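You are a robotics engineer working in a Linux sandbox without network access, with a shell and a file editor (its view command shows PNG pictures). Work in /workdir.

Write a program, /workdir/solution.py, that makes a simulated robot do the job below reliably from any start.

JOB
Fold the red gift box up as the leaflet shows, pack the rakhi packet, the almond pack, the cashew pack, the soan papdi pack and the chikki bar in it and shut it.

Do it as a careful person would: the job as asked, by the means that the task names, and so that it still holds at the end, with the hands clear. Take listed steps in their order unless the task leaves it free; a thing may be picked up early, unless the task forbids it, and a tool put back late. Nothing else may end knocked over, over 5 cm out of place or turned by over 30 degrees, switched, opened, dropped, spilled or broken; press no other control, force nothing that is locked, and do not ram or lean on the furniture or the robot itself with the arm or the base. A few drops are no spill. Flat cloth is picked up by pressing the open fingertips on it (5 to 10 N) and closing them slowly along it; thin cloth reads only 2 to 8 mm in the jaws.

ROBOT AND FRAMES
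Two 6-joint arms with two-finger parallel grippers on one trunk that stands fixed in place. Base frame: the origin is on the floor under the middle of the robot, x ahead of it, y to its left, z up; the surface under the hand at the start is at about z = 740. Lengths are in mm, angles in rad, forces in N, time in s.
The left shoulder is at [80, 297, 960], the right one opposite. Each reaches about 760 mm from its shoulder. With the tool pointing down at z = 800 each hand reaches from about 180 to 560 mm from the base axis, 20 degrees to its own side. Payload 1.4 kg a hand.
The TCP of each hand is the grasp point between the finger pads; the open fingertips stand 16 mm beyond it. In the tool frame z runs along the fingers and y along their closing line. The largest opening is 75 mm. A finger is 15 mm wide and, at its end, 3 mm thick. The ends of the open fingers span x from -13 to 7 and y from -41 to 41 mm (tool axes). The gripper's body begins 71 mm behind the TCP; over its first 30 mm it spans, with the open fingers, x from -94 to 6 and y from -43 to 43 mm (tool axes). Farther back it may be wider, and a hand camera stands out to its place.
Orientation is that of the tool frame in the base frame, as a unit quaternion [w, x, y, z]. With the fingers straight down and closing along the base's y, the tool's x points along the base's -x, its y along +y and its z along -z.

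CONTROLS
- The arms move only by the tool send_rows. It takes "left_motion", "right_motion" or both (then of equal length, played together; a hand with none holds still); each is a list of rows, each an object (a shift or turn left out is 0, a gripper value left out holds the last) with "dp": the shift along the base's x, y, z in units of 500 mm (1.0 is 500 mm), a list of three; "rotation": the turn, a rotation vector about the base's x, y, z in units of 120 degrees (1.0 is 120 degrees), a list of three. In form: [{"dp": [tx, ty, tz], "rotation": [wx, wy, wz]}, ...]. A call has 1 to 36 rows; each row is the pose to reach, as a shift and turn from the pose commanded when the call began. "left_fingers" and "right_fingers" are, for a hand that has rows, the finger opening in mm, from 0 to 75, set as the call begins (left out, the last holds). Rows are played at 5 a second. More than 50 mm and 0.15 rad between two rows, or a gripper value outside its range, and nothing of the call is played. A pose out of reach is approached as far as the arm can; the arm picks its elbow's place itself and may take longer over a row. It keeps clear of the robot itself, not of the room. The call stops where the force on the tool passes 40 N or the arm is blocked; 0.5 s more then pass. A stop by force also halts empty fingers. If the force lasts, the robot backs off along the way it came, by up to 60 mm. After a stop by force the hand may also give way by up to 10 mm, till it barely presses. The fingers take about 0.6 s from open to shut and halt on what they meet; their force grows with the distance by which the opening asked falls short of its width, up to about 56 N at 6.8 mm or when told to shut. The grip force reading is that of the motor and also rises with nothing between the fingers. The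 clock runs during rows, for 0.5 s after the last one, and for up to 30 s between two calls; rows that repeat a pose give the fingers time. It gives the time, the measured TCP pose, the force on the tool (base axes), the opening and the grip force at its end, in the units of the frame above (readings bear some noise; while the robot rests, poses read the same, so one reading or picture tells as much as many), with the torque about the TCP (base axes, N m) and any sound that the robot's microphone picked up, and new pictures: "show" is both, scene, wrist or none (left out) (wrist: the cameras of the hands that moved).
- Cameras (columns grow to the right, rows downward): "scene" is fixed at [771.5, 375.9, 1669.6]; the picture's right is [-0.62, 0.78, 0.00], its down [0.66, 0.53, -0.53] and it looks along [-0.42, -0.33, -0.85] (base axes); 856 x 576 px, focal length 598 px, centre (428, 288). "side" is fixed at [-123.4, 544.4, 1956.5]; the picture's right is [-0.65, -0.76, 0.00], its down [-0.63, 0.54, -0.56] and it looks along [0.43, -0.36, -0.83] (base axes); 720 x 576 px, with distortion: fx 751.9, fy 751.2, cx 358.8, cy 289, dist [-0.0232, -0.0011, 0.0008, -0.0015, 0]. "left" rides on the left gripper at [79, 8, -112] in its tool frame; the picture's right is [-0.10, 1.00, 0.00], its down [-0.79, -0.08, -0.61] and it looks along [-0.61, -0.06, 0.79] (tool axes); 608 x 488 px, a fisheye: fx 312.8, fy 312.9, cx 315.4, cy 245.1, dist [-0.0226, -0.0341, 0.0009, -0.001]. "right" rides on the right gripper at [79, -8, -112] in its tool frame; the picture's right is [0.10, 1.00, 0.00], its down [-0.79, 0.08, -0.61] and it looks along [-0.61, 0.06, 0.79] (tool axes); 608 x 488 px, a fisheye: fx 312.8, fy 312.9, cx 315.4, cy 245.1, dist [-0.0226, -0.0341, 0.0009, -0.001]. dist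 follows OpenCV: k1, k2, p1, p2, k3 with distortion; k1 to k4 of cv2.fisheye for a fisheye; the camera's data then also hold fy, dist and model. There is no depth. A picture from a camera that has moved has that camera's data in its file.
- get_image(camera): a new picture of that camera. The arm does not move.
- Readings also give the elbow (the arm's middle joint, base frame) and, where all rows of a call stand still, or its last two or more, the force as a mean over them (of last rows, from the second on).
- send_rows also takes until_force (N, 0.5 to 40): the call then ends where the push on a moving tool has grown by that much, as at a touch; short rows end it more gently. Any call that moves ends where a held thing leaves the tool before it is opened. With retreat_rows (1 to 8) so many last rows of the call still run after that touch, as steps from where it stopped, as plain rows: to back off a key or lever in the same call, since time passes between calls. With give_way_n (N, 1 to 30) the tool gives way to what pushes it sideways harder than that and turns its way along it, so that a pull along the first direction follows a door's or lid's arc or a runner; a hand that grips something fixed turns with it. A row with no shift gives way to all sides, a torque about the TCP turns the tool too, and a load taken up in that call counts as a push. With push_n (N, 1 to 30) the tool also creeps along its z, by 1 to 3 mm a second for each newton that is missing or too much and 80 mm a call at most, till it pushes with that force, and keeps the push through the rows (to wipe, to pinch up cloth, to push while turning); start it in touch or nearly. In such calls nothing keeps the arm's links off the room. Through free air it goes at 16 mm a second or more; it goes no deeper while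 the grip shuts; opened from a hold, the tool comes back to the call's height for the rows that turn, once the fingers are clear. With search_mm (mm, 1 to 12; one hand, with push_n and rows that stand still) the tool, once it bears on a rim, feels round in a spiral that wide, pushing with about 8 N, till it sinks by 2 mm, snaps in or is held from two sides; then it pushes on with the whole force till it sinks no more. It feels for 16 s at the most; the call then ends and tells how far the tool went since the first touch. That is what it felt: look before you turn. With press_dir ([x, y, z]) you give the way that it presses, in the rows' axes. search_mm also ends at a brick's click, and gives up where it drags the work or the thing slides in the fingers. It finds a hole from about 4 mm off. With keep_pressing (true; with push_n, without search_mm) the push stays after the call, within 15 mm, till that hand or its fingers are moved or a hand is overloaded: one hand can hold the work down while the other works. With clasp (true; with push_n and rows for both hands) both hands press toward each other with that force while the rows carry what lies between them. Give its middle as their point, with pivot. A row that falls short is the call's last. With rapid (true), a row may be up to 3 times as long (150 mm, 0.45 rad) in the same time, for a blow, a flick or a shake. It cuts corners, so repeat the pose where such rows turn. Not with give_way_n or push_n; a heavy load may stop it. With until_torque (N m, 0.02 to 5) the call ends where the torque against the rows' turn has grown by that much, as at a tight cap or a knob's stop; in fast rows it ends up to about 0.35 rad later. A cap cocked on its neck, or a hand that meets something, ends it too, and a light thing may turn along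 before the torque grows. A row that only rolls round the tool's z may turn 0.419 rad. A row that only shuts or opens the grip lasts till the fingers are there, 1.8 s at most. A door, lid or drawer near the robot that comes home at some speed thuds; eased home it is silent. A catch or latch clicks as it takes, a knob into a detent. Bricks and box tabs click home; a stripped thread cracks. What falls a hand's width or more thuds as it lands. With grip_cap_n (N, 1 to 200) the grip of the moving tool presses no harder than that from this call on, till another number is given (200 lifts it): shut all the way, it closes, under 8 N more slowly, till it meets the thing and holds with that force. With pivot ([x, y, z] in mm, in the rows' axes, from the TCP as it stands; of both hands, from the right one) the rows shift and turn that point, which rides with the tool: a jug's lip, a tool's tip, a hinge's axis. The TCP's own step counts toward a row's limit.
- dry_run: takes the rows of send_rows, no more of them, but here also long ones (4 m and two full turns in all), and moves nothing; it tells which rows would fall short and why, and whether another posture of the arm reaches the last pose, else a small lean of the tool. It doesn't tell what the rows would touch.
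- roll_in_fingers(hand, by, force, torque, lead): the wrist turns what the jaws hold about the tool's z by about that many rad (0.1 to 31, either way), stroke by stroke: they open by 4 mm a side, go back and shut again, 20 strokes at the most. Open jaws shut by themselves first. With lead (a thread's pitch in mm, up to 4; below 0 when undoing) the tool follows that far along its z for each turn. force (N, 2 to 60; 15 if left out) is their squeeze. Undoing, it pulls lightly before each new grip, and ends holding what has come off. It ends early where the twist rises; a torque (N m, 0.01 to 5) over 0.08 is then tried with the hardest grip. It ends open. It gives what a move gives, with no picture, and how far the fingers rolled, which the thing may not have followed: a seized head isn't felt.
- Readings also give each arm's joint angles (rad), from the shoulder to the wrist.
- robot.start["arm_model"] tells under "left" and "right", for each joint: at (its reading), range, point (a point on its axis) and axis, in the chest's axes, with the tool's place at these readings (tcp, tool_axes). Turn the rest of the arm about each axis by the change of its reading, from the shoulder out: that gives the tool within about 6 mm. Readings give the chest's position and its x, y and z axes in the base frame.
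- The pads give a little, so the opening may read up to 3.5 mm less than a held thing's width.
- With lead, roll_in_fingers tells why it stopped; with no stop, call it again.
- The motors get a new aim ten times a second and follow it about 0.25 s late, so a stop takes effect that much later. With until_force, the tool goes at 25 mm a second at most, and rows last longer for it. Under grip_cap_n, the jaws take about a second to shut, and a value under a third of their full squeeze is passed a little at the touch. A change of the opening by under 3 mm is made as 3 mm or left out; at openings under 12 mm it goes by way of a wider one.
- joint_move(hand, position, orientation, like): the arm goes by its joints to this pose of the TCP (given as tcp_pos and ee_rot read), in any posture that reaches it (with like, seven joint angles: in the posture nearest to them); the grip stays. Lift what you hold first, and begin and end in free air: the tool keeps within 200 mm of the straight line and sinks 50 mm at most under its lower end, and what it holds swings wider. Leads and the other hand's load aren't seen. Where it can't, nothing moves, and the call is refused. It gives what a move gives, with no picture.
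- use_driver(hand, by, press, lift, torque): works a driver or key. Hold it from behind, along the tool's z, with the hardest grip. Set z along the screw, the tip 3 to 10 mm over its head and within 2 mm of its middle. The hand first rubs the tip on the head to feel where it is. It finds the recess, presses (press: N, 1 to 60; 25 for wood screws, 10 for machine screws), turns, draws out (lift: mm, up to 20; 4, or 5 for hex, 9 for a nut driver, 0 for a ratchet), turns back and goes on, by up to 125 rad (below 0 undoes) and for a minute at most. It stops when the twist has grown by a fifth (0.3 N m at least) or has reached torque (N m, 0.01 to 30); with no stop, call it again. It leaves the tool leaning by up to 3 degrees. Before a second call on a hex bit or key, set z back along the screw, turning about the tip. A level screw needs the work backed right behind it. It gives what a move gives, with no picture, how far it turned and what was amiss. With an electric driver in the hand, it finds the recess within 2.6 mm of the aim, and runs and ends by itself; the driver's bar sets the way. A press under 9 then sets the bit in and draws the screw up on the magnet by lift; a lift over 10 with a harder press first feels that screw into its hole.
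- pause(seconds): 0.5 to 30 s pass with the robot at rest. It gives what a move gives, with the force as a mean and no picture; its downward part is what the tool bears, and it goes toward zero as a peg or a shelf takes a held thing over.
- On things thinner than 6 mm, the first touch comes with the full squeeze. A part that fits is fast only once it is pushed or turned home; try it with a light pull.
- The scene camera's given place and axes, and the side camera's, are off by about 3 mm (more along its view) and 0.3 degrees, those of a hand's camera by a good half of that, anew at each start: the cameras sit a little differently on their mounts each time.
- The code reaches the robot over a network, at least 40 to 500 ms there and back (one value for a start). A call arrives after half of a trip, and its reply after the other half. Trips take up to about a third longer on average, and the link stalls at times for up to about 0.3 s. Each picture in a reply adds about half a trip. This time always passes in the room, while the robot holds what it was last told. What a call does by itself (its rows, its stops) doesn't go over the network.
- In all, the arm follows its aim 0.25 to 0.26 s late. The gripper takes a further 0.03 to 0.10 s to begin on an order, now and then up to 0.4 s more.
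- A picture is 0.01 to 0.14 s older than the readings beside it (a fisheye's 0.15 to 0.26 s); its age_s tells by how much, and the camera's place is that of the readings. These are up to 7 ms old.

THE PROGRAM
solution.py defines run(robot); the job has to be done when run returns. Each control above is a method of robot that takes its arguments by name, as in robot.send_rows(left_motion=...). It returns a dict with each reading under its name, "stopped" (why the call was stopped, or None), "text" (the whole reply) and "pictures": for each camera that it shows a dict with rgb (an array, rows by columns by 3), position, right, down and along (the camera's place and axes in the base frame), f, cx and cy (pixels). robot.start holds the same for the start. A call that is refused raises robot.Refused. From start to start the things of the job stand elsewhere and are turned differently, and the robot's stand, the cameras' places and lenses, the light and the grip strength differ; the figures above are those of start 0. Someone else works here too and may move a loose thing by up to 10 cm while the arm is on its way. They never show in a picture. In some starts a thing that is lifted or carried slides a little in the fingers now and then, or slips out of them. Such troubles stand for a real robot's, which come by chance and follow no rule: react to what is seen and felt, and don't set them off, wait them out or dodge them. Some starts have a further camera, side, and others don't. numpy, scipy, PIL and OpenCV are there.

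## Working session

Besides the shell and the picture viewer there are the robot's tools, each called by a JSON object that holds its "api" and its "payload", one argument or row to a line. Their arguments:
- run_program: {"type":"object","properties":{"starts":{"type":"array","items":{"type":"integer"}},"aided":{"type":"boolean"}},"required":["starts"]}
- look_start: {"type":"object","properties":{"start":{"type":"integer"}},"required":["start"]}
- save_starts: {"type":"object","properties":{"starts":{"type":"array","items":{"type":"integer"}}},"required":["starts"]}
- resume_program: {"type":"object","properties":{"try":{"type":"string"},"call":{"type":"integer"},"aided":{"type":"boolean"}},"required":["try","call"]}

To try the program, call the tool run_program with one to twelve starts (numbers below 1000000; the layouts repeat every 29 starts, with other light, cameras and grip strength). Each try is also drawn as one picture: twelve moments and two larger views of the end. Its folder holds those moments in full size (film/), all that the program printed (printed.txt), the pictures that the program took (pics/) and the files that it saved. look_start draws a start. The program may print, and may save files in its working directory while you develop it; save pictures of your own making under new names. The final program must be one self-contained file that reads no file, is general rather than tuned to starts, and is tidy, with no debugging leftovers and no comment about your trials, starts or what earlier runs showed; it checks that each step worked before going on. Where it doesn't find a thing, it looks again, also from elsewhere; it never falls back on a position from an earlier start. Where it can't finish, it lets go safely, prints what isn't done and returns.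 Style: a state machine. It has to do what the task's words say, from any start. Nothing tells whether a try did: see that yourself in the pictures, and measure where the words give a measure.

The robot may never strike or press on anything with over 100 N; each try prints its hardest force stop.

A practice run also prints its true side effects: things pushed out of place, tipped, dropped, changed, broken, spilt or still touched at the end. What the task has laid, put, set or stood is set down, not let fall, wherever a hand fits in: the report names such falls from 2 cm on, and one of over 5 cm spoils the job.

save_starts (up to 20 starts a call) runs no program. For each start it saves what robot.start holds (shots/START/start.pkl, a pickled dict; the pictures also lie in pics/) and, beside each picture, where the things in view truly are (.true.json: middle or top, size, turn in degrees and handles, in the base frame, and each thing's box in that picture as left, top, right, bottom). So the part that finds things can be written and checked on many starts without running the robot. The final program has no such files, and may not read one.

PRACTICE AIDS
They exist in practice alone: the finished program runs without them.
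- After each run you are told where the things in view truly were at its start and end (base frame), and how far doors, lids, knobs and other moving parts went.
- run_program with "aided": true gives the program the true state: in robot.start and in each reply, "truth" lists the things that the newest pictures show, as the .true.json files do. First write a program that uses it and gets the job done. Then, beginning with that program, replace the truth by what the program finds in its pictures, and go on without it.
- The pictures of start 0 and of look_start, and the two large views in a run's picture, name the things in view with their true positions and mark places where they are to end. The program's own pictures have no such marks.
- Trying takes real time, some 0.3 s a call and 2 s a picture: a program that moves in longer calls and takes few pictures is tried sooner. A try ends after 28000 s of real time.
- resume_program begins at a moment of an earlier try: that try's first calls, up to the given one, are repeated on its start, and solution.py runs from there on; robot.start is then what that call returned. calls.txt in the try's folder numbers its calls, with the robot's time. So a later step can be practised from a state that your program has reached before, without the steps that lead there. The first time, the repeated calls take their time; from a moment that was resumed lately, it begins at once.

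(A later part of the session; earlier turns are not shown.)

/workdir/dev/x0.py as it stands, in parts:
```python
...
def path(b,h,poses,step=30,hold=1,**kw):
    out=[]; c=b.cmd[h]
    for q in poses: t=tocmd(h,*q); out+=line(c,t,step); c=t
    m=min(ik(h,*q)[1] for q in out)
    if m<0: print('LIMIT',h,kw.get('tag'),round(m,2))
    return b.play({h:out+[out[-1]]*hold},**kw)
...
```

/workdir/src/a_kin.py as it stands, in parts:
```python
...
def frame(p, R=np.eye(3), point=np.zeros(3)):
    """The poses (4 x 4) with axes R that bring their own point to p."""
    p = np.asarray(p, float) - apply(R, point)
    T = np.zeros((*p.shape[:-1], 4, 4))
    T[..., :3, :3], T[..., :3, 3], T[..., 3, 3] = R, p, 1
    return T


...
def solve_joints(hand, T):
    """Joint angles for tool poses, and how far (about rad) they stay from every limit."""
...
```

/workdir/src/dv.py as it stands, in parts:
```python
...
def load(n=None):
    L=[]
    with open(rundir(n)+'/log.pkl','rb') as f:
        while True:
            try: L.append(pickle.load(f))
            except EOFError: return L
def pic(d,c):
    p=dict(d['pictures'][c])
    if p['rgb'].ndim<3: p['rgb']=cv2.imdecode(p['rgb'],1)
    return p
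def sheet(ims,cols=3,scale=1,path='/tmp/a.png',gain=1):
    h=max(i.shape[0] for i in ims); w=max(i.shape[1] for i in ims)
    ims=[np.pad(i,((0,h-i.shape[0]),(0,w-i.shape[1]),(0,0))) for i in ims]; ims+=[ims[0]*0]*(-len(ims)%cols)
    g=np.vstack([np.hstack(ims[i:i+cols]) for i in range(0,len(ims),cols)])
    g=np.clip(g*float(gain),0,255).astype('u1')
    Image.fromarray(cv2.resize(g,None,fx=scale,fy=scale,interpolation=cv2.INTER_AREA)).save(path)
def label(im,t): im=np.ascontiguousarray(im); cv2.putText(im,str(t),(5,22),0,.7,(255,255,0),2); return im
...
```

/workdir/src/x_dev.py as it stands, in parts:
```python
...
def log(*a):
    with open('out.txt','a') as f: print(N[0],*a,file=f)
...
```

```bash
cd /workdir/src; grep -n "^42[6-9]\|^43[0-9]\|^44[0-3]" ../runs/067_start45/out.txt | cut -c1-260; cat dv.py; cat > /tmp/q.py <<'E'
import pickle,numpy as np
np.set_printoptions(precision=1,suppress=True,linewidth=200)
f=open('/workdir/runs/067_start45/log.pkl','rb')
while 1:
    try:d=pickle.load(f)
    except EOFError:break
    if 426<=d['n']<=440: print(d['n'],d['kw'],d['right_tcp_pos'],d['right_contact_force'],'|',d['text'][:260].replace('\n',' / '))
E
python3 /tmp/q.py
```

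```text
178:427   down [ 3.1 41.6 19.7] aim [ 1.  40.3 23.3] w 39.7 g 15.1 F [-1. -1.  2.] tr 9 0.02  [398.0, 51.0, 741.0] -177.0 
179:429 see right 58/128 LOW [-5.8 -1.2] -0.0 top=88/82 inner=90/98
180:429   confirm chikki bar [11.4  6.1 -1.5] 0.54
181:429 PLACED chikki bar [403.2  15.5 766.8] off [11.4  6.1 -1.5] seat [-9.2 34.8 26.8] err [ 7.2  6.5 -1.2] 1 tilt 0
182:429 CK PACK [392.  50.] -177 front=88 top=88 inner=90 back=18 flap=78 side+=89 fore+=90 aft+=90 wing+=93 side-=88 fore-=89 aft-=88 wing-=95
183:429 t=950 SHUT THE LID  right score 1.85 at [ -0. 318.  57.] z [-0.03, 0.64, -0.77] x [-1.0, -0.1, 0.0] | left score 1.92 at [  -0. -101.   53.] z [0.03, -0.59, -0.81] x [-1.0, -0.1, 0.0] gap 55
184:430 resync right [26.3 22.9  5.1]
185:432 see left 156/163  [-5.9 -1.2] -0.0 top=88/82 inner=90/98
186:433 see left 155/164  [-5.9 -1.2] -0.0 top=88/82 inner=90/98
187:433    settle left [-4.2  1.8 -0.1] [ 0.1 -0.6  0.8  0.2  0.4  0.2]
188:434    settle left [ 4.3 -0.5 -0.1] [ 0.1  0.6 -0.8 -0.1 -0.3 -0.1]
189:436   stop [ 3.   0.5 39.8] aim [ 3.  0. 40.] w 0.0 g 42.4 F [ 0. -0.  1.] tr 5 0.01 front=90 top=82 inner=98 side+=89 fore+=90 side-=89 [398.0, 51.0, 741.0] -177.0 
190:439   ajar [-79.  -23.6 126.2] aim [-97.2   0.   98.2] w 0.0 g 43.6 F [ 3. -5. 14.] tr 47 0.08 lid=90 flap=102 wing+=94 wing-=96 [398.0, 56.0, 742.0] -177.0 
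191:440 see left 33/46  [-5.7 -2.5] 0.1 top=88/82 inner=90/98 lid=64/90 flap=78/101 aft+=90/123
192:440    settle left [-1.4 -0.7 -2. ] [-0.2 -0.1  0.6 -0.6  0.3 -0.2]
193:441    settle left [1.1 0.4 2.4] [ 0.2 -0.1 -0.3  0.3 -0.5  0.4]
194:443   push [-28.    0.4  97.9] aim [-21.    0.   93.6] w 0.0 g 42.4 F [2. 3. 1.] tr 3 0.01 front=90 top=82 inner=98 side+=89 fore+=90 [400.0, 55.0, 741.0] -177.0 
195:443   push [-78.8 -23.9 107.8] aim [-94.6  -1.3  98.2] w 0.0 g 43.4 F [ 0. -0.  6.] tr 31 0.08 lid=112 flap=100 wing+=107 [400.0, 55.0, 741.0] -177.0 
# offline helpers
import sys,glob,pickle,time; sys.path.insert(0,'/workdir/src')
from d_track import *
from PIL import Image
np.set_printoptions(precision=1,suppress=True,linewidth=220)
def rundir(n):
    if '_' in str(n): a,b=n.split('_'); return f'/workdir/runs/{int(a):03d}_start{b}'
    return sorted(glob.glob(f'/workdir/runs/{int(n):03d}_*'))[0] if n is not None else sorted(glob.glob('/workdir/runs/*'))[-1]
def load(n=None):
    L=[]
    with open(rundir(n)+'/log.pkl','rb') as f:
        while True:
            try: L.append(pickle.load(f))
            except EOFError: return L
def pic(d,c):
    p=dict(d['pictures'][c])
    if p['rgb'].ndim<3: p['rgb']=cv2.imdecode(p['rgb'],1)
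    return p
def sheet(ims,cols=3,scale=1,path='/tmp/a.png',gain=1):
    h=max(i.shape[0] for i in ims); w=max(i.shape[1] for i in ims)
    ims=[np.pad(i,((0,h-i.shape[0]),(0,w-i.shape[1]),(0,0))) for i in ims]; ims+=[ims[0]*0]*(-len(ims)%cols)
    g=np.vstack([np.hstack(ims[i:i+cols]) for i in range(0,len(ims),cols)])
    g=np.clip(g*float(gain),0,255).astype('u1')
    Image.fromarray(cv2.resize(g,None,fx=scale,fy=scale,interpolation=cv2.INTER_AREA)).save(path)
def label(im,t): im=np.ascontiguousarray(im); cv2.putText(im,str(t),(5,22),0,.7,(255,255,0),2); return im
TN={'front':'front wall','top':'wall top','inner':'inner wall','back':'back wall','lid':'lid','flap':'lid flap'}
for s,w in(('+','right'),('-','left')): TN.update({'side'+s:w+' side','fore'+s:w+' front ear','aft'+s:w+' back ear','wing'+s:w+' lid wing'})
def truth(r): return {x['name'].replace('red gift box ',''):x for x in (r['truth']['things'] if isinstance(r['truth'],dict) else r['truth'])}
def tang(r): t=truth(r); return {k:t[v]['now'] for k,v in TN.items() if v in t and 'now' in t[v]}
def overlay(view,tr=None,scale=1):
    im=cv2.resize(view.rgb,None,fx=scale,fy=scale,interpolation=cv2.INTER_CUBIC)
    if hasattr(view,'fit'):
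        panel,px,n,off,found=view.fit
        for p,m,o,f in zip(px,n,off,found): cv2.circle(im,tuple(np.round((p*scale-.5)*16).astype(int)),20,(0,255,0) if f and abs(o)<1.5 else (255,255,0) if f else (0,120,255),-1,cv2.LINE_AA,4)
    return im
import json
def shot(n):
    s=pickle.load(open(f'/workdir/shots/{n}/start.pkl','rb')); T={}
    for f in glob.glob(f'/workdir/shots/{n}/pics/*.true.json'): T.update({t['name']:t for t in json.load(open(f))['things']})
    return s,T
def ortho(view,x0=100,x1=900,y0=-750,y1=650,res=2,z=740):
    X_,Y_=np.meshgrid(np.arange(x1,x0,-res),np.arange(y1,y0,-res),indexing='ij'); px=view.project(np.stack([X_,Y_,0*X_+z],-1).astype(float))
    return (view.sample(px)*view.shows(px,1)[...,None]).astype('u1')
426 {} [391.6, 25.9, 804.7] [2.2, 1.6, 0.5] | time_s: 944.3 / left_tcp_pos: [314.6, 308.5, 936.1] / left_ee_rot: [0.011, 0.024, 1.0, 0.003] / left_contact_force: [1.3, -0.5, 0.1] / left_ft_torque: [0.03, -0.04, 0.02] / left_gripper_width: 64.3 / left_finger_force: 0.0 / left_joint angles: [-0.019, 0.096, 0.0, 1.895, 1.
427 {} [389.7, 25.9, 779.7] [1.3, 0.8, 2.5] | time_s: 946.1 / left_tcp_pos: [314.6, 308.5, 936.1] / left_ee_rot: [0.011, 0.024, 1.0, 0.003] / left_contact_force: [1.2, -0.5, 0.7] / left_ft_torque: [-0.01, -0.01, -0.01] / left_gripper_width: 64.3 / left_finger_force: 0.0 / left_joint angles: [-0.019, 0.096, 0.0, 1.895, 
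428 {'right_fingers': 49.0, 'grip_cap_n': 200} [389.3, 25.5, 779.2] [0.1, -0.8, 1.1] | time_s: 947.8 / left_tcp_pos: [314.5, 308.5, 936.1] / left_ee_rot: [0.011, 0.024, 1.0, 0.003] / left_contact_force: [0.5, 0.0, 0.4] / left_mean force: [0.96, -0.3, 0.02] / left_ft_torque: [-0.02, 0.02, 0.02] / left_gripper_width: 64.3 / left_finger_force: 0.0 / left_joint ang
429 {'show': 'wrist'} [415.5, 47.7, 847.5] [-4.7, -3.9, -2.9] | time_s: 949.8 / left_tcp_pos: [314.5, 308.5, 936.1] / left_ee_rot: [0.011, 0.023, 1.0, 0.003] / left_contact_force: [1.2, -1.2, 0.4] / left_ft_torque: [0.01, -0.01, 0.02] / left_gripper_width: 64.3 / left_finger_force: 0.1 / left_joint angles: [-0.021, 0.096, 0.0, 1.895, 1.
430 {} [418.2, 49.7, 850.9] [-5.5, -4.4, -1.9] | time_s: 951.9 / left_tcp_pos: [314.5, 308.5, 936.1] / left_ee_rot: [0.011, 0.023, 1.0, 0.002] / left_contact_force: [0.9, -0.7, -0.6] / left_mean force: [1.02, -0.43, 0.04] / left_ft_torque: [0.02, 0.02, 0.02] / left_gripper_width: 64.3 / left_finger_force: 0.2 / left_joint a
431 {'right_fingers': 0.0, 'grip_cap_n': 200} [387.0, -323.9, 822.0] [-0.1, 1.0, 0.3] | time_s: 955.4 / left_tcp_pos: [314.4, 308.6, 936.1] / left_ee_rot: [0.011, 0.023, 1.0, 0.002] / left_contact_force: [1.3, -0.1, -0.4] / left_ft_torque: [-0.01, -0.01, -0.02] / left_gripper_width: 64.3 / left_finger_force: 0.0 / left_joint angles: [-0.021, 0.096, 0.0, 1.895,
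432 {'left_fingers': 0.0, 'grip_cap_n': 200, 'show': 'wrist'} [386.1, -323.8, 821.8] [0.4, 0.2, 1.0] | time_s: 957.7 / left_tcp_pos: [388.7, 171.0, 817.3] / left_ee_rot: [0.021, -0.003, 0.952, -0.306] / left_contact_force: [-1.7, 0.9, 1.3] / left_ft_torque: [0.04, -0.01, -0.01] / left_gripper_width: 0.0 / left_finger_force: 42.1 / left_joint angles: [0.086, 0.562, 0.0, 1.916
433 {'show': 'wrist'} [386.0, -323.8, 821.7] [0.3, 0.3, 1.0] | time_s: 959.2 / left_tcp_pos: [388.4, 172.0, 816.6] / left_ee_rot: [0.02, -0.001, 0.952, -0.306] / left_contact_force: [-1.5, 0.1, 1.1] / left_ft_torque: [0.03, -0.01, 0.05] / left_gripper_width: 0.0 / left_finger_force: 42.5 / left_joint angles: [0.084, 0.564, 0.0, 1.915, 
434 {} [386.0, -323.9, 821.7] [-0.3, 0.7, 0.9] | time_s: 960.6 / left_tcp_pos: [396.8, 169.8, 816.4] / left_ee_rot: [0.025, -0.002, 0.95, -0.312] / left_contact_force: [-1.3, -0.4, -0.3] / left_ft_torque: [-0.01, -0.01, -0.01] / left_gripper_width: 0.0 / left_finger_force: 42.8 / left_joint angles: [0.082, 0.585, 0.0, 1.8
435 {} [385.9, -323.9, 821.6] [-0.4, 1.2, 0.5] | time_s: 961.6 / left_tcp_pos: [391.9, 170.4, 815.0] / left_ee_rot: [0.021, -0.002, 0.951, -0.309] / left_contact_force: [1.9, 0.2, -0.6] / left_ft_torque: [-0.02, -0.01, -0.01] / left_gripper_width: 0.0 / left_finger_force: 42.5 / left_joint angles: [0.084, 0.578, 0.0, 1.90
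436 {} [385.9, -323.9, 821.6] [-0.2, 0.1, 0.5] | time_s: 963.1 / left_tcp_pos: [393.2, 151.2, 794.5] / left_ee_rot: [0.023, -0.001, 0.95, -0.311] / left_contact_force: [0.2, 0.3, 1.1] / left_ft_torque: [-0.04, 0.02, -0.03] / left_gripper_width: 0.0 / left_finger_force: 42.4 / left_joint angles: [0.134, 0.63, 0.0, 1.92, 0.
437 {} [384.9, -292.5, 790.5] [0.5, -0.7, 0.1] | time_s: 964.3 / left_tcp_pos: [393.1, 151.2, 794.5] / left_ee_rot: [0.023, -0.001, 0.95, -0.311] / left_contact_force: [0.1, 1.0, 0.8] / left_ft_torque: [-0.07, 0.04, -0.03] / left_gripper_width: 0.0 / left_finger_force: 42.2 / left_joint angles: [0.134, 0.63, 0.0, 1.92, 0.
438 {} [369.4, -9.0, 928.7] [-0.4, 0.6, 3.9] | time_s: 972.4 / left_tcp_pos: [392.5, 152.2, 793.3] / left_ee_rot: [0.022, -0.001, 0.951, -0.308] / left_contact_force: [0.7, 0.6, 0.4] / left_ft_torque: [-0.02, 0.01, 0.01] / left_gripper_width: 0.0 / left_finger_force: 42.1 / left_joint angles: [0.134, 0.63, 0.0, 1.922, 0
439 {} [370.7, 40.8, 887.0] [-4.6, -3.4, 14.0] | time_s: 975.4 / left_tcp_pos: [392.3, 152.2, 793.2] / left_ee_rot: [0.022, -0.001, 0.951, -0.308] / left_contact_force: [0.3, 1.1, 1.1] / left_ft_torque: [0.02, 0.02, 0.02] / left_gripper_width: 0.0 / left_finger_force: 42.3 / left_joint angles: [0.134, 0.63, 0.0, 1.922, 0.
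440 {'show': 'wrist'} [371.4, 42.4, 886.0] [-6.9, -4.9, 13.8] | time_s: 978.1 / left_tcp_pos: [391.4, 170.1, 856.5] / left_ee_rot: [0.023, -0.001, 0.951, -0.307] / left_contact_force: [0.0, -0.1, -1.6] / left_ft_torque: [0.06, -0.04, -0.01] / left_gripper_width: 0.0 / left_finger_force: 42.6 / left_joint angles: [0.086, 0.485, 0.0, 1.85
```

```bash
cd /workdir/src; cat > /tmp/q.py <<'E'
from dv import *
L=load('67_45')
for d in L:
    if 424<=d['n']<=431:
        print(d['n'],np.round(d['right_joint angles'],3).tolist(),d['right_elbow'],d['right_tcp_pos'],d['right_ee_rot'],d['right_contact_force'],d['right_ft_torque'],list(d['pictures']))
        print('    ',[l for l in d['text'].split('\n') if not l.startswith(('left_','right_','chest','time'))])
ims=[label(pic(d,c)['rgb'],f"{d['n']} {c}") for d in L if 420<=d['n']<=440 for c in d['pictures']]
sheet(ims,3,0.8)
E
./pp /tmp/q.py; cat i_pack.py
```

```text
424 [0.689, 1.157, 0.0, 0.761, 1.302, 1.477, 0.618] [261.9, -134.0, 1066.1] [387.8, 22.9, 805.8] [-0.06, -0.034, 0.998, 0.014] [1.0, 0.7, 0.2] [-0.01, 0.05, 0.06] []
     ["right joints allow a turn about the tool's z of: [1.396, -2.793]"]
425 [0.688, 1.157, 0.0, 0.74, 1.286, 1.482, 0.618] [261.9, -134.0, 1066.1] [395.5, 27.9, 808.8] [-0.043, -0.034, 0.998, 0.023] [-5.8, -5.3, -0.2] [0.04, -0.01, 0.04] []
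     ["right joints allow a turn about the tool's z of: [1.396, -2.793]"]
426 [0.691, 1.175, 0.0, 0.728, 1.307, 1.484, 0.62] [263.0, -131.8, 1062.0] [391.6, 25.9, 804.7] [-0.053, -0.034, 0.998, 0.014] [2.2, 1.6, 0.5] [-0.05, 0.01, 0.02] []
     ["right joints allow a turn about the tool's z of: [1.396, -2.793]"]
427 [0.695, 1.194, 0.0, 0.787, 1.23, 1.487, 0.623] [264.2, -130.1, 1056.9] [389.7, 25.9, 779.7] [-0.054, -0.034, 0.998, 0.012] [1.3, 0.8, 2.5] [0.02, -0.11, 0.02] []
     ["right joints allow a turn about the tool's z of: [1.396, -2.793]"]
428 [0.695, 1.194, 0.0, 0.791, 1.229, 1.489, 0.623] [264.2, -130.1, 1056.9] [389.3, 25.5, 779.2] [-0.054, -0.034, 0.998, 0.01] [0.1, -0.8, 1.1] [-0.01, 0.01, 0.01] []
     ["right joints allow a turn about the tool's z of: [1.396, -2.793]"]
429 [0.693, 1.159, 0.0, 0.567, 1.339, 1.48, 0.621] [262.1, -133.1, 1066.0] [415.5, 47.7, 847.5] [0.003, -0.038, 0.998, 0.059] [-4.7, -3.9, -2.9] [0.34, -0.42, 0.01] ['right']
     ["right joints allow a turn about the tool's z of: [1.396, -0.175]"]
430 [0.693, 1.161, 0.0, 0.552, 1.339, 1.48, 0.621] [262.1, -133.1, 1065.0] [418.2, 49.7, 850.9] [0.009, -0.038, 0.997, 0.063] [-5.5, -4.4, -1.9] [0.33, -0.42, 0.0] []
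     ["right joints allow a turn about the tool's z of: [1.396, -0.175]"]
431 [-0.267, 0.744, 0.0, 1.569, 1.093, 1.068, -0.449] [252.0, -351.8, 1154.2] [387.0, -323.9, 822.0] [-0.033, -0.054, 0.959, 0.276] [-0.1, 1.0, 0.3] [0.0, 0.03, -0.03] []
     ["right joints allow a turn about the tool's z of: [2.618, -1.571]"]
from h_fold import *  #DEV
# ---------------------------------------------------------------- moving the packs

SIZES = {"rakhi packet": (110, 40, 17), "almond pack": (70, 50, 20), "cashew pack": (70, 50, 20),
         "soan papdi pack": (55, 55, 20), "chikki bar": (90, 40, 17)}
# Where each pack's middle goes in the box's frame, or how far off the middle of the pack that it goes on.
BERTHS = {"rakhi packet": (0, 46, None), "almond pack": (-41, -22, None), "cashew pack": (41, -22, None),
          "soan papdi pack": (3, 2, "almond pack"), "chikki bar": (0, 0, "rakhi packet")}
HOLD = np.array([(-86, -58), (86, 76)])  # the part of the floor where the lid's wings and flap do not come down


class Pack:
    def __init__(self, name, pose):
        self.name, self.size, self.pose = name, np.array(SIZES[name], float), pose
        self.seat = None  # its pose in the box's frame, once it is packed

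    @property
    def box(self):
        return self.pose, self.size / 2

    def turns(self):
        """The turns that leave the pack's shape as it is."""
        return frame(np.zeros(3), about(Z, rad(np.arange(0, 360, 90 if self.size[0] == self.size[1] else 180))))

    def gap(self, poses, boxes):
        """For each pose of the pack, the least gap to the boxes."""
        footprint = np.array(list(product(np.linspace(-0.5, 0.5, 7), np.linspace(-0.5, 0.5, 4), [0]))) * self.size
        return box_gap(place(poses[..., None, :, :], footprint), 0, boxes)

    def edges(self):
        """Points on the pack's upper and lower edges, and their outward normals."""
        rows = [(np.roll((s, along), axis), up, np.roll((s, 0), axis)) for axis, s, up in product((0, 1), (1, -1), (1, -1))
                for along in np.linspace(-0.85, 0.85, 7 if up > 0 else 4)]
        return np.array([(*p, up) for p, up, _ in rows]) * self.size / 2, np.array([(*n, 0.0) for _, _, n in rows])

    def filling(self, pose):
        """Balls (x, y, z, radius) that fill the pack in that pose."""
        inner = self.size / 2 - 8
        centres = place(pose, np.array(list(product(np.linspace(-1, 1, 5), (-1, 1), [0]))) * inner)
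        return np.c_[centres, np.full(len(centres), 11)]


def pick_step(pack, play):
    ways = []
    for turn, tilt in product(pack.turns(), rad([0, -10, 10, -20, 20, -32, 32])):
        R = turn[:3, :3] @ DOWN @ about(Y, tilt)
        tip, grasp = lowest_corner(R), frame(np.zeros(3), R, (-2, 0, 8))
        grasp = shifted(grasp, Z * (3.5 - pack.size[2] / 2 - place(grasp, tip)[2]))
        ways.append(Way([shifted(grasp, Z * 40), grasp], tip, abs(tilt)))
    return Step("pick up the " + pack.name, pack.name, ways, min(pack.size[1] + play, 75), [pack.name])


def set_step(pack, pick, origin, spots):
    """Setting a pack, held as by that pick, down at one of the spots (pose, cost)."""
    ways = []
    for (spot, cost), turn in product(spots, pack.turns()):
        down = spot @ turn @ pick.poses[1]
        rise = 72 - spot[2, 3] + pack.size[2] / 2 if origin == "box" else 35
        ways.append(Way([shifted(down, Z * rise), down], pick.tip, cost, spot=spot @ turn))
    return Step("set down the " + pack.name, origin, ways, pack.size[1] + 9, [pack.name])


def draw_step(pack, moves):
    """Pressing on a pack and sliding it by one of the moves (shift, cost)."""
    ways = []
    slants = [(10, 0), (25, 0), (38, 0), (46, 0), *product((44, 52, 60), (90, -90))]  # rolled, the hand reaches farther
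    for heading, (tilt, roll), (move, cost), ahead in product(range(-80, 81, 16), slants, moves, (-10, -3, 6)):
        R = about(Z, rad(heading)) @ DOWN @ about(Y, -rad(tilt)) @ about(Z, rad(roll))
        tip = lowest_corner(R, -10 * np.clip(R[2, 1] / 0.15, -1, 1))
        top = pack.pose[:3, 3] + Z * pack.size[2] / 2 + ahead * unit(move)
        poses = frame([top + Z * 35, top, top + move, top + move + Z * 35], R, tip)
        ways.append(Way(np.linalg.inv(pack.pose) @ poses, tip, cost + R[2, 2] + ahead / 8))
    return Step("draw the " + pack.name + " nearer", pack.name, ways, 14, [pack.name], force=4)


class Packer(Planner):
    """The steps that move a pack."""

    def __init__(self, rig, finder):
        super().__init__(rig)
        self.finder = finder

    def others(self, pack):
        return [other.box for other in self.rig.packs.values() if other is not pack]

    def berths(self, pack):
        """Free spots (pose, cost) for the pack in the box."""
        x, y, under = BERTHS[pack.name]
        middle = np.array([x, y, CARD + pack.size[2] / 2])
        if under in self.rig.packs and self.rig.packs[under].seat is not None:
            middle += self.rig.packs[under].seat[:3, 3] * (1, 1, 0) + Z * SIZES[under][2]
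        elif under:
            middle[:2] = BERTHS[under][:2]
        offsets = np.array(list(product(range(-9, 10, 3), range(-9, 10, 3), [0])))
        spots = frame(middle + offsets)
        beyond = np.maximum(HOLD[0] - spots[:, :2, 3], spots[:, :2, 3] - HOLD[1]) + pack.size[:2] / 2
        gap = pack.gap(self.tracker.box @ spots, self.others(pack))
        costs = norm(offsets) / 25 + np.maximum(beyond + 3, 0).sum(1) / 6 + np.maximum(9 - gap, 0) / 5
        return [(spots[i], costs[i]) for i in np.argsort(costs)[:25] if gap[i] > 2 and beyond[i].max() <= 1]

    def remoteness(self, pack, points):
        """How awkward the points are for the hand on the pack's side of the carton."""
        side = np.sign(pack.pose[1, 3] - self.tracker.box[1, 3] - 1e-3)
        return norm(points[:, :2] - (420, 380 * side)) / 300

    def stands(self, pack, keep_out):
        """Free spots (pose, cost) for the pack on the table, within easy reach."""
        grid = product(range(250, 660, 20), range(-650, 700, 20), [TABLE + pack.size[2] / 2], rad([0, 45, 90, 135]))
        spots = level_poses(np.array(list(grid)))
        spots = spots[self.remoteness(pack, spots[:, :3, 3]) < 1.1]
        beyond_edge = frame([self.rig.table_edge - 500, 0, TABLE]), np.array([500, 2000, 100])
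        gap = pack.gap(spots, self.others(pack) + list(self.rig.furniture.values()))
        free = (gap > 14) & (pack.gap(spots, keep_out) > 2) & (pack.gap(spots, [beyond_edge]) > 15)
        costs = norm(spots[:, :3, 3] - pack.pose[:3, 3]) / 400 + self.remoteness(pack, spots[:, :3, 3])
        costs += np.maximum(36 - gap, 0) / 15 + abs(spots[:, 1, 0]) / 4 + np.maximum(320 - spots[:, 0, 3], 0) / 30
        return [(spots[i], costs[i]) for i in np.argsort(costs) if free[i]][:60]

    def draws(self, pack, stands):
        """Free ways (shift, cost) along which the pack can slide, best to where it can be picked up."""
        moves = np.array([length * about(Z, a)[0] for length in (50, 85, 120) for a in rad(np.arange(0, 360, 20))])
        poses = shifted(pack.pose, moves[:, None] * np.linspace(0.25, 1, 6)[:, None])
        gaps = pack.gap(poses, self.rig.solids([pack.name]) + panel_boxes(self.tracker.frames(), NAMES[1:]))
        ends = poses[:, -1, :3, 3]
        costs = 4 * self.remoteness(pack, ends) + np.maximum(25 - gaps[:, -1], 0) / 10
        free = (gaps.min(1) > 9) & (ends[:, 0] > self.rig.table_edge + 60)
        start, draws = pack.pose, []
        for i in [i for i in np.argsort(costs) if free[i]][:14]:
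            pack.pose = poses[i, -1]
            draws.append((moves[i], costs[i] + 3 * (self.choose_carry(pack, "room", stands[::3]) is None)))
        pack.pose = start
        return draws

    def choose_carry(self, pack, origin, spots):
        """The best plans of one arm for picking the pack up and setting it down; or None."""
        for play in (24, 11) if spots else ():
            pairs = [(pick, plan) for arm in self.arms for pick in self.rank(pick_step(pack, play), arm)[:10]
                     for plan in self.rank(set_step(pack, pick, origin, spots), arm)[:1]]
            if pairs:
                return max(pairs, key=lambda pair: pair[0].score + pair[1].score)
        return None

    def reach_for(self, pack, plan):
        """Goes over the pack and has a close look; tells whether it still lies as the plan takes it to."""
        arm, planned = plan.arm, pack.pose
        arm.other.park()
        arm.travel(plan.hover(), plan.opening, rest=1, look=True)
        self.rig.verify()
        if not self.finder.confirm(pack, self.rig.views[-1:]):
            raise Trouble(f"the {pack.name} is not where it was")
        pack.pose = min(pack.pose @ pack.turns(), key=lambda pose: apart(pose, planned)[1])
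        note("seen", pack.name, arm, plan.tip)  #DEV
        if (np.array(apart(pack.pose, planned)) > (9, 0.14)).any():
            return False
        arm.glide(plan.hover(), tip=plan.tip)
        arm.settle()
        return True

    def check_grip(self, arm, pack):
        if abs(arm.opening - pack.size[1]) > 7 or arm.squeeze < 3:
            raise Trouble(f"the {pack.name} is not in the fingers")

    def carry(self, pack, pick, plan):
        """Picks the pack up and sets it down as planned, unless it has been moved."""
        arm = pick.arm
        note(pick.step.title, "", pick); note(plan.step.title, "", plan)  #DEV
        if not self.reach_for(pack, pick):
            return
        arm.glide(pick.at(pick.poses[1]), tip=pick.tip, step=12, rest=0)
        arm.stay(5, fingers=0, cap=15)
        note("grip", pack.name, arm, pick.tip)  #DEV
        self.check_grip(arm, pack)
        pack.seat, arm.held, arm.grasp = None, pack, np.linalg.inv(pick.poses[1])
        arm.rise(40)
        self.check_grip(arm, pack)
        arm.travel(plan.hover())
        arm.approach(plan.hover(), plan.tip)
        self.check_grip(arm, pack)
        held(self, arm, pack)  #DEV
        down = plan.at(plan.poses[1])
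        arm.glide(shifted(down, Z * 22), tip=plan.tip, step=14)
        arm.settle(1.5)
        arm.glide([down, down], [NO_FORCE, -Z * 2], plan.tip, step=8)
        note("down", "box", arm, plan.tip)  #DEV
        self.check_grip(arm, pack)
        arm.held, pack.pose = None, plan.at(plan.spot)
        arm.stay(2, fingers=plan.opening)
        arm.glide(shifted(plan.hover(), Z * 10), tip=plan.tip, step=18, look=True)
        self.finder.confirm(pack, self.rig.views[-1:])
        seat = np.linalg.inv(self.tracker.box) @ pack.pose
        corners = place(seat, pack.edges()[0])[:, :2]
        if pack.name in self.rig.packs and plan.step.origin == "box" and ((corners > HOLD[0] - 7) & (corners < HOLD[1] + 7)).all():
            pack.seat = seat
        placed(self, pack, plan)  #DEV

    def draw(self, pack, keep_out):
        """Slides a pack that the fingers cannot take where it lies."""
        moves = self.draws(pack, self.stands(pack, keep_out))
        pair = moves and self.choose(draw_step(pack, moves))
        if not pair:
            raise Trouble(f"the {pack.name} is out of reach")
        plan = pair[0]
        note(plan.step.title, "", plan)  #DEV
        if self.reach_for(pack, plan):
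            arm, (down, end) = plan.arm, plan.at(plan.poses[1:3])
            move = end[:3, 3] - down[:3, 3]
            push = 0.45 * unit(move) - Z
            strain = load_offset(arm.hand, self.tracker.joints(arm.hand, down)[0], push, plan.tip)[1]
            push *= min(6, 0.6 / strain)  # an arm that gives way any further counts as blocked
            arm.glide([shifted(down, Z * 10), down, down], [NO_FORCE, NO_FORCE, Z * push[2]], plan.tip, 12, rest=0)
            arm.glide(end, push, plan.tip, step=10)
            note("drawn", pack.name, plan.arm, plan.tip)  #DEV
            pack.pose = shifted(pack.pose, move)
            self.let_go(plan, rest=1, look=True)
            self.finder.find_packs(self.rig.views[-1:] + self.rig.snap(), [pack.name])

    def put_aside(self, pack, keep_out):
        """Brings the pack to a free spot on the table, or else a neighbour that leaves the fingers no room."""
        crowd = [other for other in self.rig.packs.values() if other.seat is None and pack.gap(pack.pose, [other.box]) < 25]
        for mover in sorted(crowd, key=lambda other: other is not pack):
            pair = self.choose_carry(mover, "room", self.stands(mover, keep_out + [pack.box] * (mover is not pack)))
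            if pair:
                return self.carry(mover, *pair)
        return self.draw(pack, keep_out)
```

View /tmp/a.png

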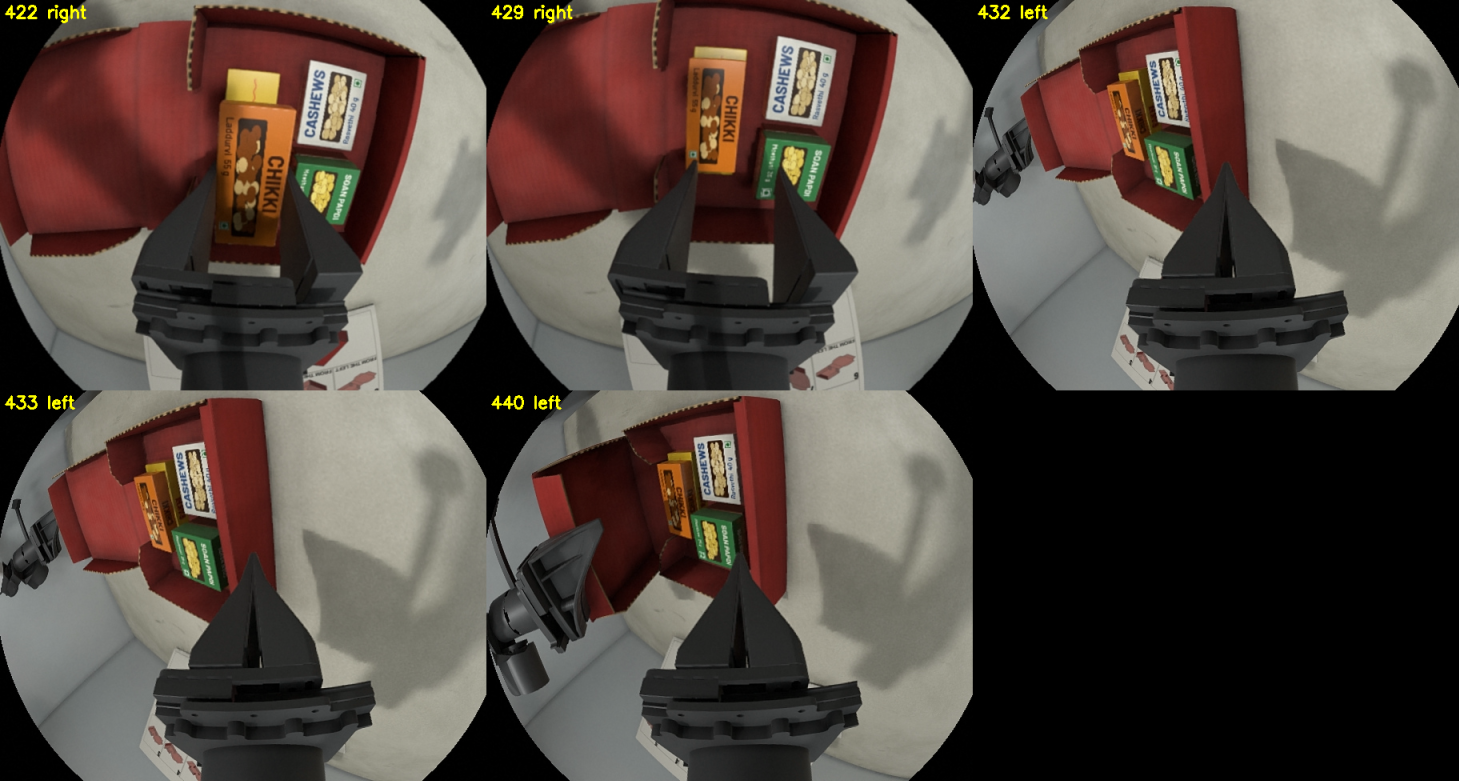

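```bash
cd /workdir/src; grep -H resync ../runs/0[3-6]*/out.txt | awk -F'[][]' '{split($2,a," "); if (a[1]^2+a[2]^2+a[3]^2>150) print}' | sed 's/..\/runs\///' | tail -40; sed -n 1,140p a_kin.py
```

```text
041_start49/out.txt:123 resync right [-9.1 -6.6 -7. ]
041_start49/out.txt:135 resync right [-9.3 -5.8 -6.9]
044_start31/out.txt:330 resync left [  3.5   3.4 -12.6]
044_start31/out.txt:334 resync right [59.6 51.7 31.6]
044_start33/out.txt:206 resync right [-19.7 -11.5 -93. ]
044_start33/out.txt:284 resync right [ -30.7  -23.6 -106.8]
044_start33/out.txt:334 resync right [55.5 21.2 56.6]
044_start36/out.txt:241 resync right [ 12.1  12.9 -55.7]
044_start36/out.txt:344 resync right [35.2 37.9 52.4]
044_start36/out.txt:370 resync right [12.3 28.9 25.5]
044_start37/out.txt:227 resync right [ 11.4  11.8 -54.3]
044_start37/out.txt:249 resync right [-9.6 -2.5 -8.7]
044_start49/out.txt:136 resync right [-9.5 -5.9 -6.4]
045_start31/out.txt:284 resync right [ 18.5  18.2 -47.2]
045_start31/out.txt:300 resync left [  1.2   2.5 -17.5]
045_start31/out.txt:323 resync right [ -0.7   1.1 -59.9]
045_start31/out.txt:338 resync left [  1.3  -4.  -21.5]
046_start49/out.txt:272 resync left [ 35.9 -34.1 -23.1]
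054_start30/out.txt:118 resync right [ 78.5 124.   39.3]
054_start36/out.txt:83 resync left [-9.7  6.1 -7.8]
054_start36/out.txt:247 resync right [26.7 58.  95.6]
054_start40/out.txt:246 resync right [-26.2  68.7  27.4]
056_start33/out.txt:185 resync left [-16.4   1.6  -2.2]
056_start36/out.txt:329 resync right [11.2  4.4 41.9]
056_start38/out.txt:153 resync left [-17.6   4.4  -4. ]
056_start38/out.txt:209 resync left [-17.3   5.   -5.3]
056_start38/out.txt:264 resync left [-15.5   2.4  -4.1]
056_start38/out.txt:306 resync left [-13.9   1.2  -4.4]
059_start38/out.txt:444 resync left [ -5.8  -0.7 -14.5]
059_start38/out.txt:472 resync left [ -5.9  -0.6 -12.3]
059_start38/out.txt:499 resync left [ -5.6  -1.6 -14.5]
059_start38/out.txt:538 resync left [ -6.   -0.7 -13.8]
059_start39/out.txt:283 resync right [-9.1 -2.8 -8.1]
061_start52/out.txt:279 resync right [-11.8  -3.5 -11.2]
062_start33/out.txt:323 resync left [ -6.6   1.5 -16.5]
062_start33/out.txt:344 resync left [ -6.9   0.9 -15.5]
063_start33/out.txt:323 resync left [ -5.1   1.  -15.3]
063_start33/out.txt:344 resync left [ -5.2   1.1 -13.4]
067_start45/out.txt:430 resync right [26.3 22.9  5.1]
067_start45/out.txt:450 resync right [-26.5 -22.1 -10.2]
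"""Folds the gift box up from its flat blank, packs the five gifts in it and shuts it."""
import heapq
import re
from collections import Counter
from contextlib import suppress
from enum import Enum, auto
from itertools import product

import cv2
import numpy as np
from scipy.spatial.distance import cdist
from scipy.spatial.transform import Rotation

# ---------------------------------------------------------------- geometry

X, Y, Z = np.eye(3)
rad, deg = np.radians, np.degrees
TABLE = 740.0
CROSS = np.array([np.cross(np.eye(3), axis).ravel() for axis in np.eye(3)])


def norm(v):
    return np.linalg.norm(v, axis=-1)


def unit(v):
    return v / (norm(v)[..., None] + 1e-12)


def wrap(a):
    return (a + np.pi) % (2 * np.pi) - np.pi


def skew(v):
    return (v @ CROSS).reshape(*np.shape(v), 3)


def spin(v):
    """Rotation matrices of rotation vectors."""
    a = norm(v)[..., None, None] + 1e-12
    k = skew(v) / a
    return np.eye(3) + np.sin(a) * k + (1 - np.cos(a)) * k @ k


def about(axis, a):
    return spin(np.asarray(a, float)[..., None] * axis)


def rotvec(R):
    return Rotation.from_matrix(R).as_rotvec()


def flip(R):
    return np.swapaxes(R, -1, -2)


def apply(R, v):
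    return (R @ np.asarray(v, float)[..., None])[..., 0]


def frame(p, R=np.eye(3), point=np.zeros(3)):
    """The poses (4 x 4) with axes R that bring their own point to p."""
    p = np.asarray(p, float) - apply(R, point)
    T = np.zeros((*p.shape[:-1], 4, 4))
    T[..., :3, :3], T[..., :3, 3], T[..., 3, 3] = R, p, 1
    return T


def place(T, point):
    return apply(T[..., :3, :3], point) + T[..., :3, 3]


def local(T, p):
    return apply(flip(T[..., :3, :3]), p - T[..., :3, 3])


def shifted(T, by):
    return frame(T[..., :3, 3] + by, T[..., :3, :3])


def blend(A, B, t, point):
    """Poses between A and B along which the given tool point goes straight."""
    a, b = place(A, point), place(B, point)
    turn = rotvec(B[:3, :3] @ A[:3, :3].T)
    return frame(a + t[:, None] * (b - a), spin(t[:, None] * turn) @ A[:3, :3], point)


def apart(A, B):
    return norm(A[:3, 3] - B[:3, 3]), norm(rotvec(B[:3, :3] @ A[:3, :3].T))


def level_poses(places):
    """The poses for rows of x, y, z and heading."""
    return frame(places[..., :3], about(Z, places[..., 3]))


def heading_of(T):
    return np.arctan2(T[1, 0], T[0, 0])


def box_gap(centres, radii, boxes):
    """The least gap between each set of balls and the boxes (pose, half size)."""
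    gap = np.full(centres.shape[:-2], np.inf)
    for T, half in boxes:
        outside = np.maximum(abs((centres - T[:3, 3]) @ T[:3, :3]) - half, 0)
        gap = np.minimum(gap, (norm(outside) - radii).min(-1))
    return gap


# ---------------------------------------------------------------- the arms' build

HANDS = ("left", "right")
SIDE = {"left": 1, "right": -1}
DOWN = np.diag([-1.0, 1, -1])
FLANGE = np.array([[0.0, 0, 1], [0, 1, 0], [-1, 0, 0]])
WRIST = np.array([44.0, 0, 166.3])
TIP = np.array([1.0, 0, 16])
UPPER, FORE = 264.0, np.array([245.0, 0, 60])
LOW = np.array([-2.5, -1.536, -1.536, -1.536, -1.536, -2.059])
HIGH = np.array([2.5, 2.059, 1.483, 1.536, 1.536, 2.059])
STIFFNESS = np.array([80, 80, 80, 10.5, 10.5, 10.5]) * 900  # N mm a rad
FRICTION_LAG = np.array([3, 10.5, 5, 4.3, 5, 4.6]) / 1000  # rad


def shoulder(hand):
    return np.array([60.0, 300 * SIDE[hand], 960])


def chain(hand, q):
    """The tool's pose, and a point on and the direction of each joint's axis."""
    R = about(Z, q[..., 0])
    start = shoulder(hand) + 20 * R[..., 0]
    axes = [R[..., 2]] + [R[..., 1]] * 3
    R = R @ about(Y, q[..., 1])
    elbow = start + UPPER * R[..., 2]
    R = R @ about(Y, q[..., 2])
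    knuckle = elbow + R @ FORE
    R = R @ about(Y, q[..., 3])
    wrist = knuckle + 74 * R[..., 0]
    axes.append(R[..., 2])
```

```bash
cd /workdir/src; sed -n 140,200p a_kin.py; cat > /tmp/q.py <<'E'
from dv import *
import os
P=[]
for r in sorted(glob.glob('/workdir/runs/0[4-6]*')):
    if not os.path.exists(r+'/log.pkl'): continue
    a,b=r.split('/')[-1].split('_start')
    try: L=load(f'{int(a)}_{b}')
    except Exception as e: continue
    for d in L:
        for h,s in(('right',1),('left',-1)):
            q=d[h+'_joint angles']; P.append((int(a),int(b),d['n'],s,q[0]*s,*q[1:],*d[h+'_elbow'],*d[h+'_tcp_pos']))
np.save('/tmp/P.npy',np.array(P))
P=np.array(P); print(len(P))
im=np.full((700,900,3),255,'u1')
for p in P:
    if p[4]>0.2: cv2.circle(im,(int((p[4]-.2)*700),int(p[5]*400)),2,(255,0,0) if p[3]>0 else (0,0,255),-1)
for v in np.arange(.2,1.5,.1): cv2.putText(im,f'{v:.1f}',(int((v-.2)*700),690),0,.4,(0,0,0))
for v in np.arange(0,1.7,.1): cv2.putText(im,f'{v:.1f}',(870,int(v*400)),0,.4,(0,0,0))
cv2.circle(im,(int((.693-.2)*700),int(1.16*400)),8,(0,160,0),2)
Image.fromarray(im).save('/tmp/a.png')
E
./pp /tmp/q.py
```

```text
    axes.append(R[..., 2])
    R = R @ about(Z, q[..., 4])
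    axes.append(R[..., 0])
    R = R @ about(X, q[..., 5]) @ FLANGE
    points = [shoulder(hand) + 0 * start, start, elbow, knuckle, wrist, wrist]
    return frame(wrist + R @ WRIST, R), np.stack(points, -2), np.stack(axes, -2)


def solve_joints(hand, T):
    """Joint angles for tool poses, and how far (about rad) they stay from every limit."""
    w = place(T, -WRIST) - shoulder(hand)
    heading = np.arctan2(w[..., 1], w[..., 0])
    M = about(Z, -heading) @ T[..., :3, :3] @ FLANGE.T
    pitch = np.arctan2(-M[..., 2, 0], M[..., 0, 0])
    r = norm(w[..., :2]) - 20 - 74 * np.cos(pitch)
    z = w[..., 2] + 74 * np.sin(pitch)
    fore, span = norm(FORE), np.hypot(r, z)
    bend = np.arccos(np.clip((span**2 - UPPER**2 - fore**2) / (2 * UPPER * fore), -1, 1))
    lift = np.arctan2(r, z) - np.arctan2(fore * np.sin(bend), UPPER + fore * np.cos(bend))
    elbow = bend - np.arctan2(FORE[0], FORE[2])
    q = np.stack([heading, lift, elbow, pitch - lift - elbow, np.arcsin(np.clip(M[..., 1, 0], -1, 1)),
                  np.arctan2(-M[..., 1, 2], M[..., 1, 1])], -1)
    return q, np.minimum(np.minimum(q - LOW, HIGH - q).min(-1), (UPPER + fore - 8 - span) / 100)


def read_joints(hand, reply):
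    q, s = reply[hand + "_joint angles"], SIDE[hand]
    return np.array([-s * q[0], q[1], q[3] - np.pi / 2, q[4], s * (q[5] - np.pi / 2), -s * q[6]])


def read_pose(hand, reply):
    R = Rotation.from_quat(np.roll(reply[hand + "_ee_rot"], -1)).as_matrix()
    return frame(reply[hand + "_tcp_pos"], R)


# Balls (x, z, radius in the tool frame) that fill a finger, the fingertip first.
FINGER = np.array([(0.5, 12, 4), (1, 0, 5), (-13, 2, 4), (0, -14, 6), (-14, -12, 6), (-27, -12, 5), (-1, -31, 8),
                   (-21, -29, 8), (-42, -28, 7), (-4, -52, 11), (-31, -50, 11), (-59, -42, 9), (-80, -56, 12)], float)
PALM = [(x, y, -91, 21) for x in (-74, -44, -14) for y in (-23, 0, 23)]
PALM += [(-44, 0, -128, 40), (-44, 0, -166, 40), (15, 0, -128, 14), (45, 0, -128, 14)]
TIP_BALLS = 6


def balls(hand, q, opening, burden=()):
    """Centres and radii of balls that fill the arm and its burden; the first TIP_BALLS are the ends of the fingers."""
    T, points, axes = chain(hand, q)
    own = [(x, s * (opening / 2 + 0.7 * r), z, r) for x, z, r in FINGER for s in (1, -1)]
    own = np.array(own + PALM + [(79, 8 * SIDE[hand], -114, 23)] + list(burden))
    centres = [place(T[..., None, :, :], own[:, :3]), points[..., 4:5, :] + axes[..., 4:5, :] * [[30], [56]]]
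    radii = [own[:, 3], [36, 34]]
    for joint, count, radius in ((4, 2, 40), (3, 5, 46), (2, 4, 50)):
        a, b = points[..., joint, None, :], points[..., joint - 1, None, :]
        centres.append(a + (b - a) * np.linspace(0, 1, count + 1)[1:, None])
        radii.append([radius] * count)
    return np.concatenate(centres, -2), np.concatenate(radii)


38468
```

View /tmp/a.png

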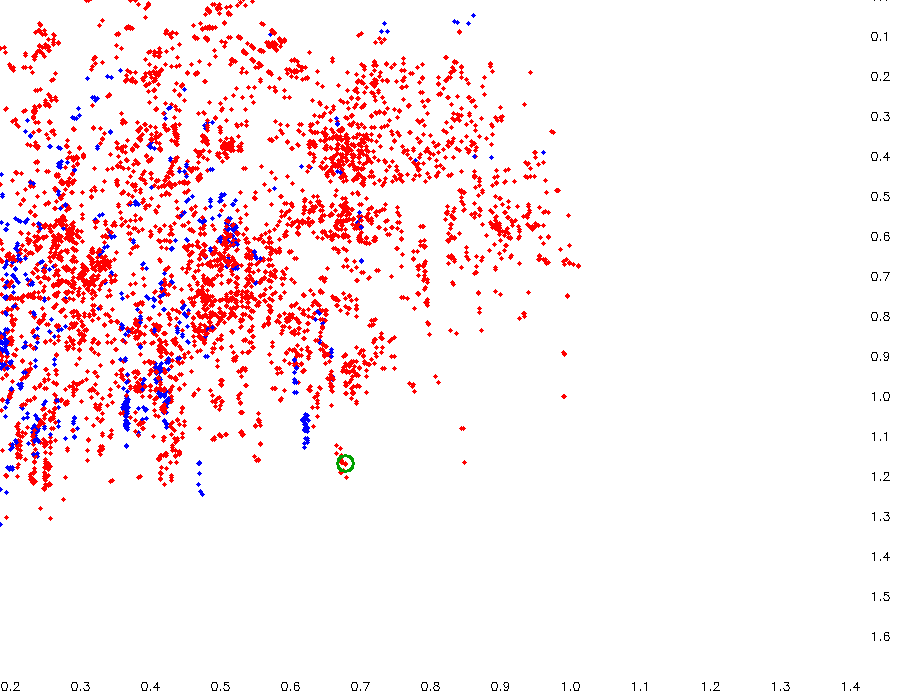

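```bash
cd /workdir/src; cat > /tmp/q.py <<'E'
from dv import *
P=np.load('/tmp/P.npy')  # run,start,n,s,q0*s,q1..q6
ims=[]
for col,nm in((10,'q6'),(9,'q5'),(7,'q3')):
    im=np.full((500,600,3),255,'u1')
    lo,hi={'q6':(-2.2,2.2),'q5':(0,3.14),'q3':(0,3.1)}[nm]
    for p in P:
        if p[8]>1.0: cv2.circle(im,(int((p[col]-lo)/(hi-lo)*600),int((1.6-p[8])*800)),1,(255,0,0) if p[3]>0 else (0,0,255),-1)
    for v in np.arange(1,1.6,.1): cv2.putText(im,f'{v:.1f}',(570,int((1.6-v)*800)),0,.4,(0,0,0))
    for v in np.linspace(lo,hi,9): cv2.putText(im,f'{v:.1f}',(int((v-lo)/(hi-lo)*600),495),0,.4,(0,0,0))
    cv2.circle(im,(int(({'q6':.621,'q5':1.48,'q3':.56}[nm]-lo)/(hi-lo)*600),int((1.6-1.339)*800)),8,(0,160,0),2)
    cv2.putText(im,nm,(5,20),0,.7,(0,0,0)); ims.append(im)
sheet(ims,3,1)
T=frame([392,27,846],Rotation.from_quat([-.034,.998,.010,-.054]).as_matrix()); np.set_printoptions(precision=3); print(solve_joints('right',T))
E
./pp /tmp/q.py
```

```text
(array([ 0.694,  1.204, -1.067,  1.506,  0.082,  0.623]), np.float64(-0.03518728679517835))
```

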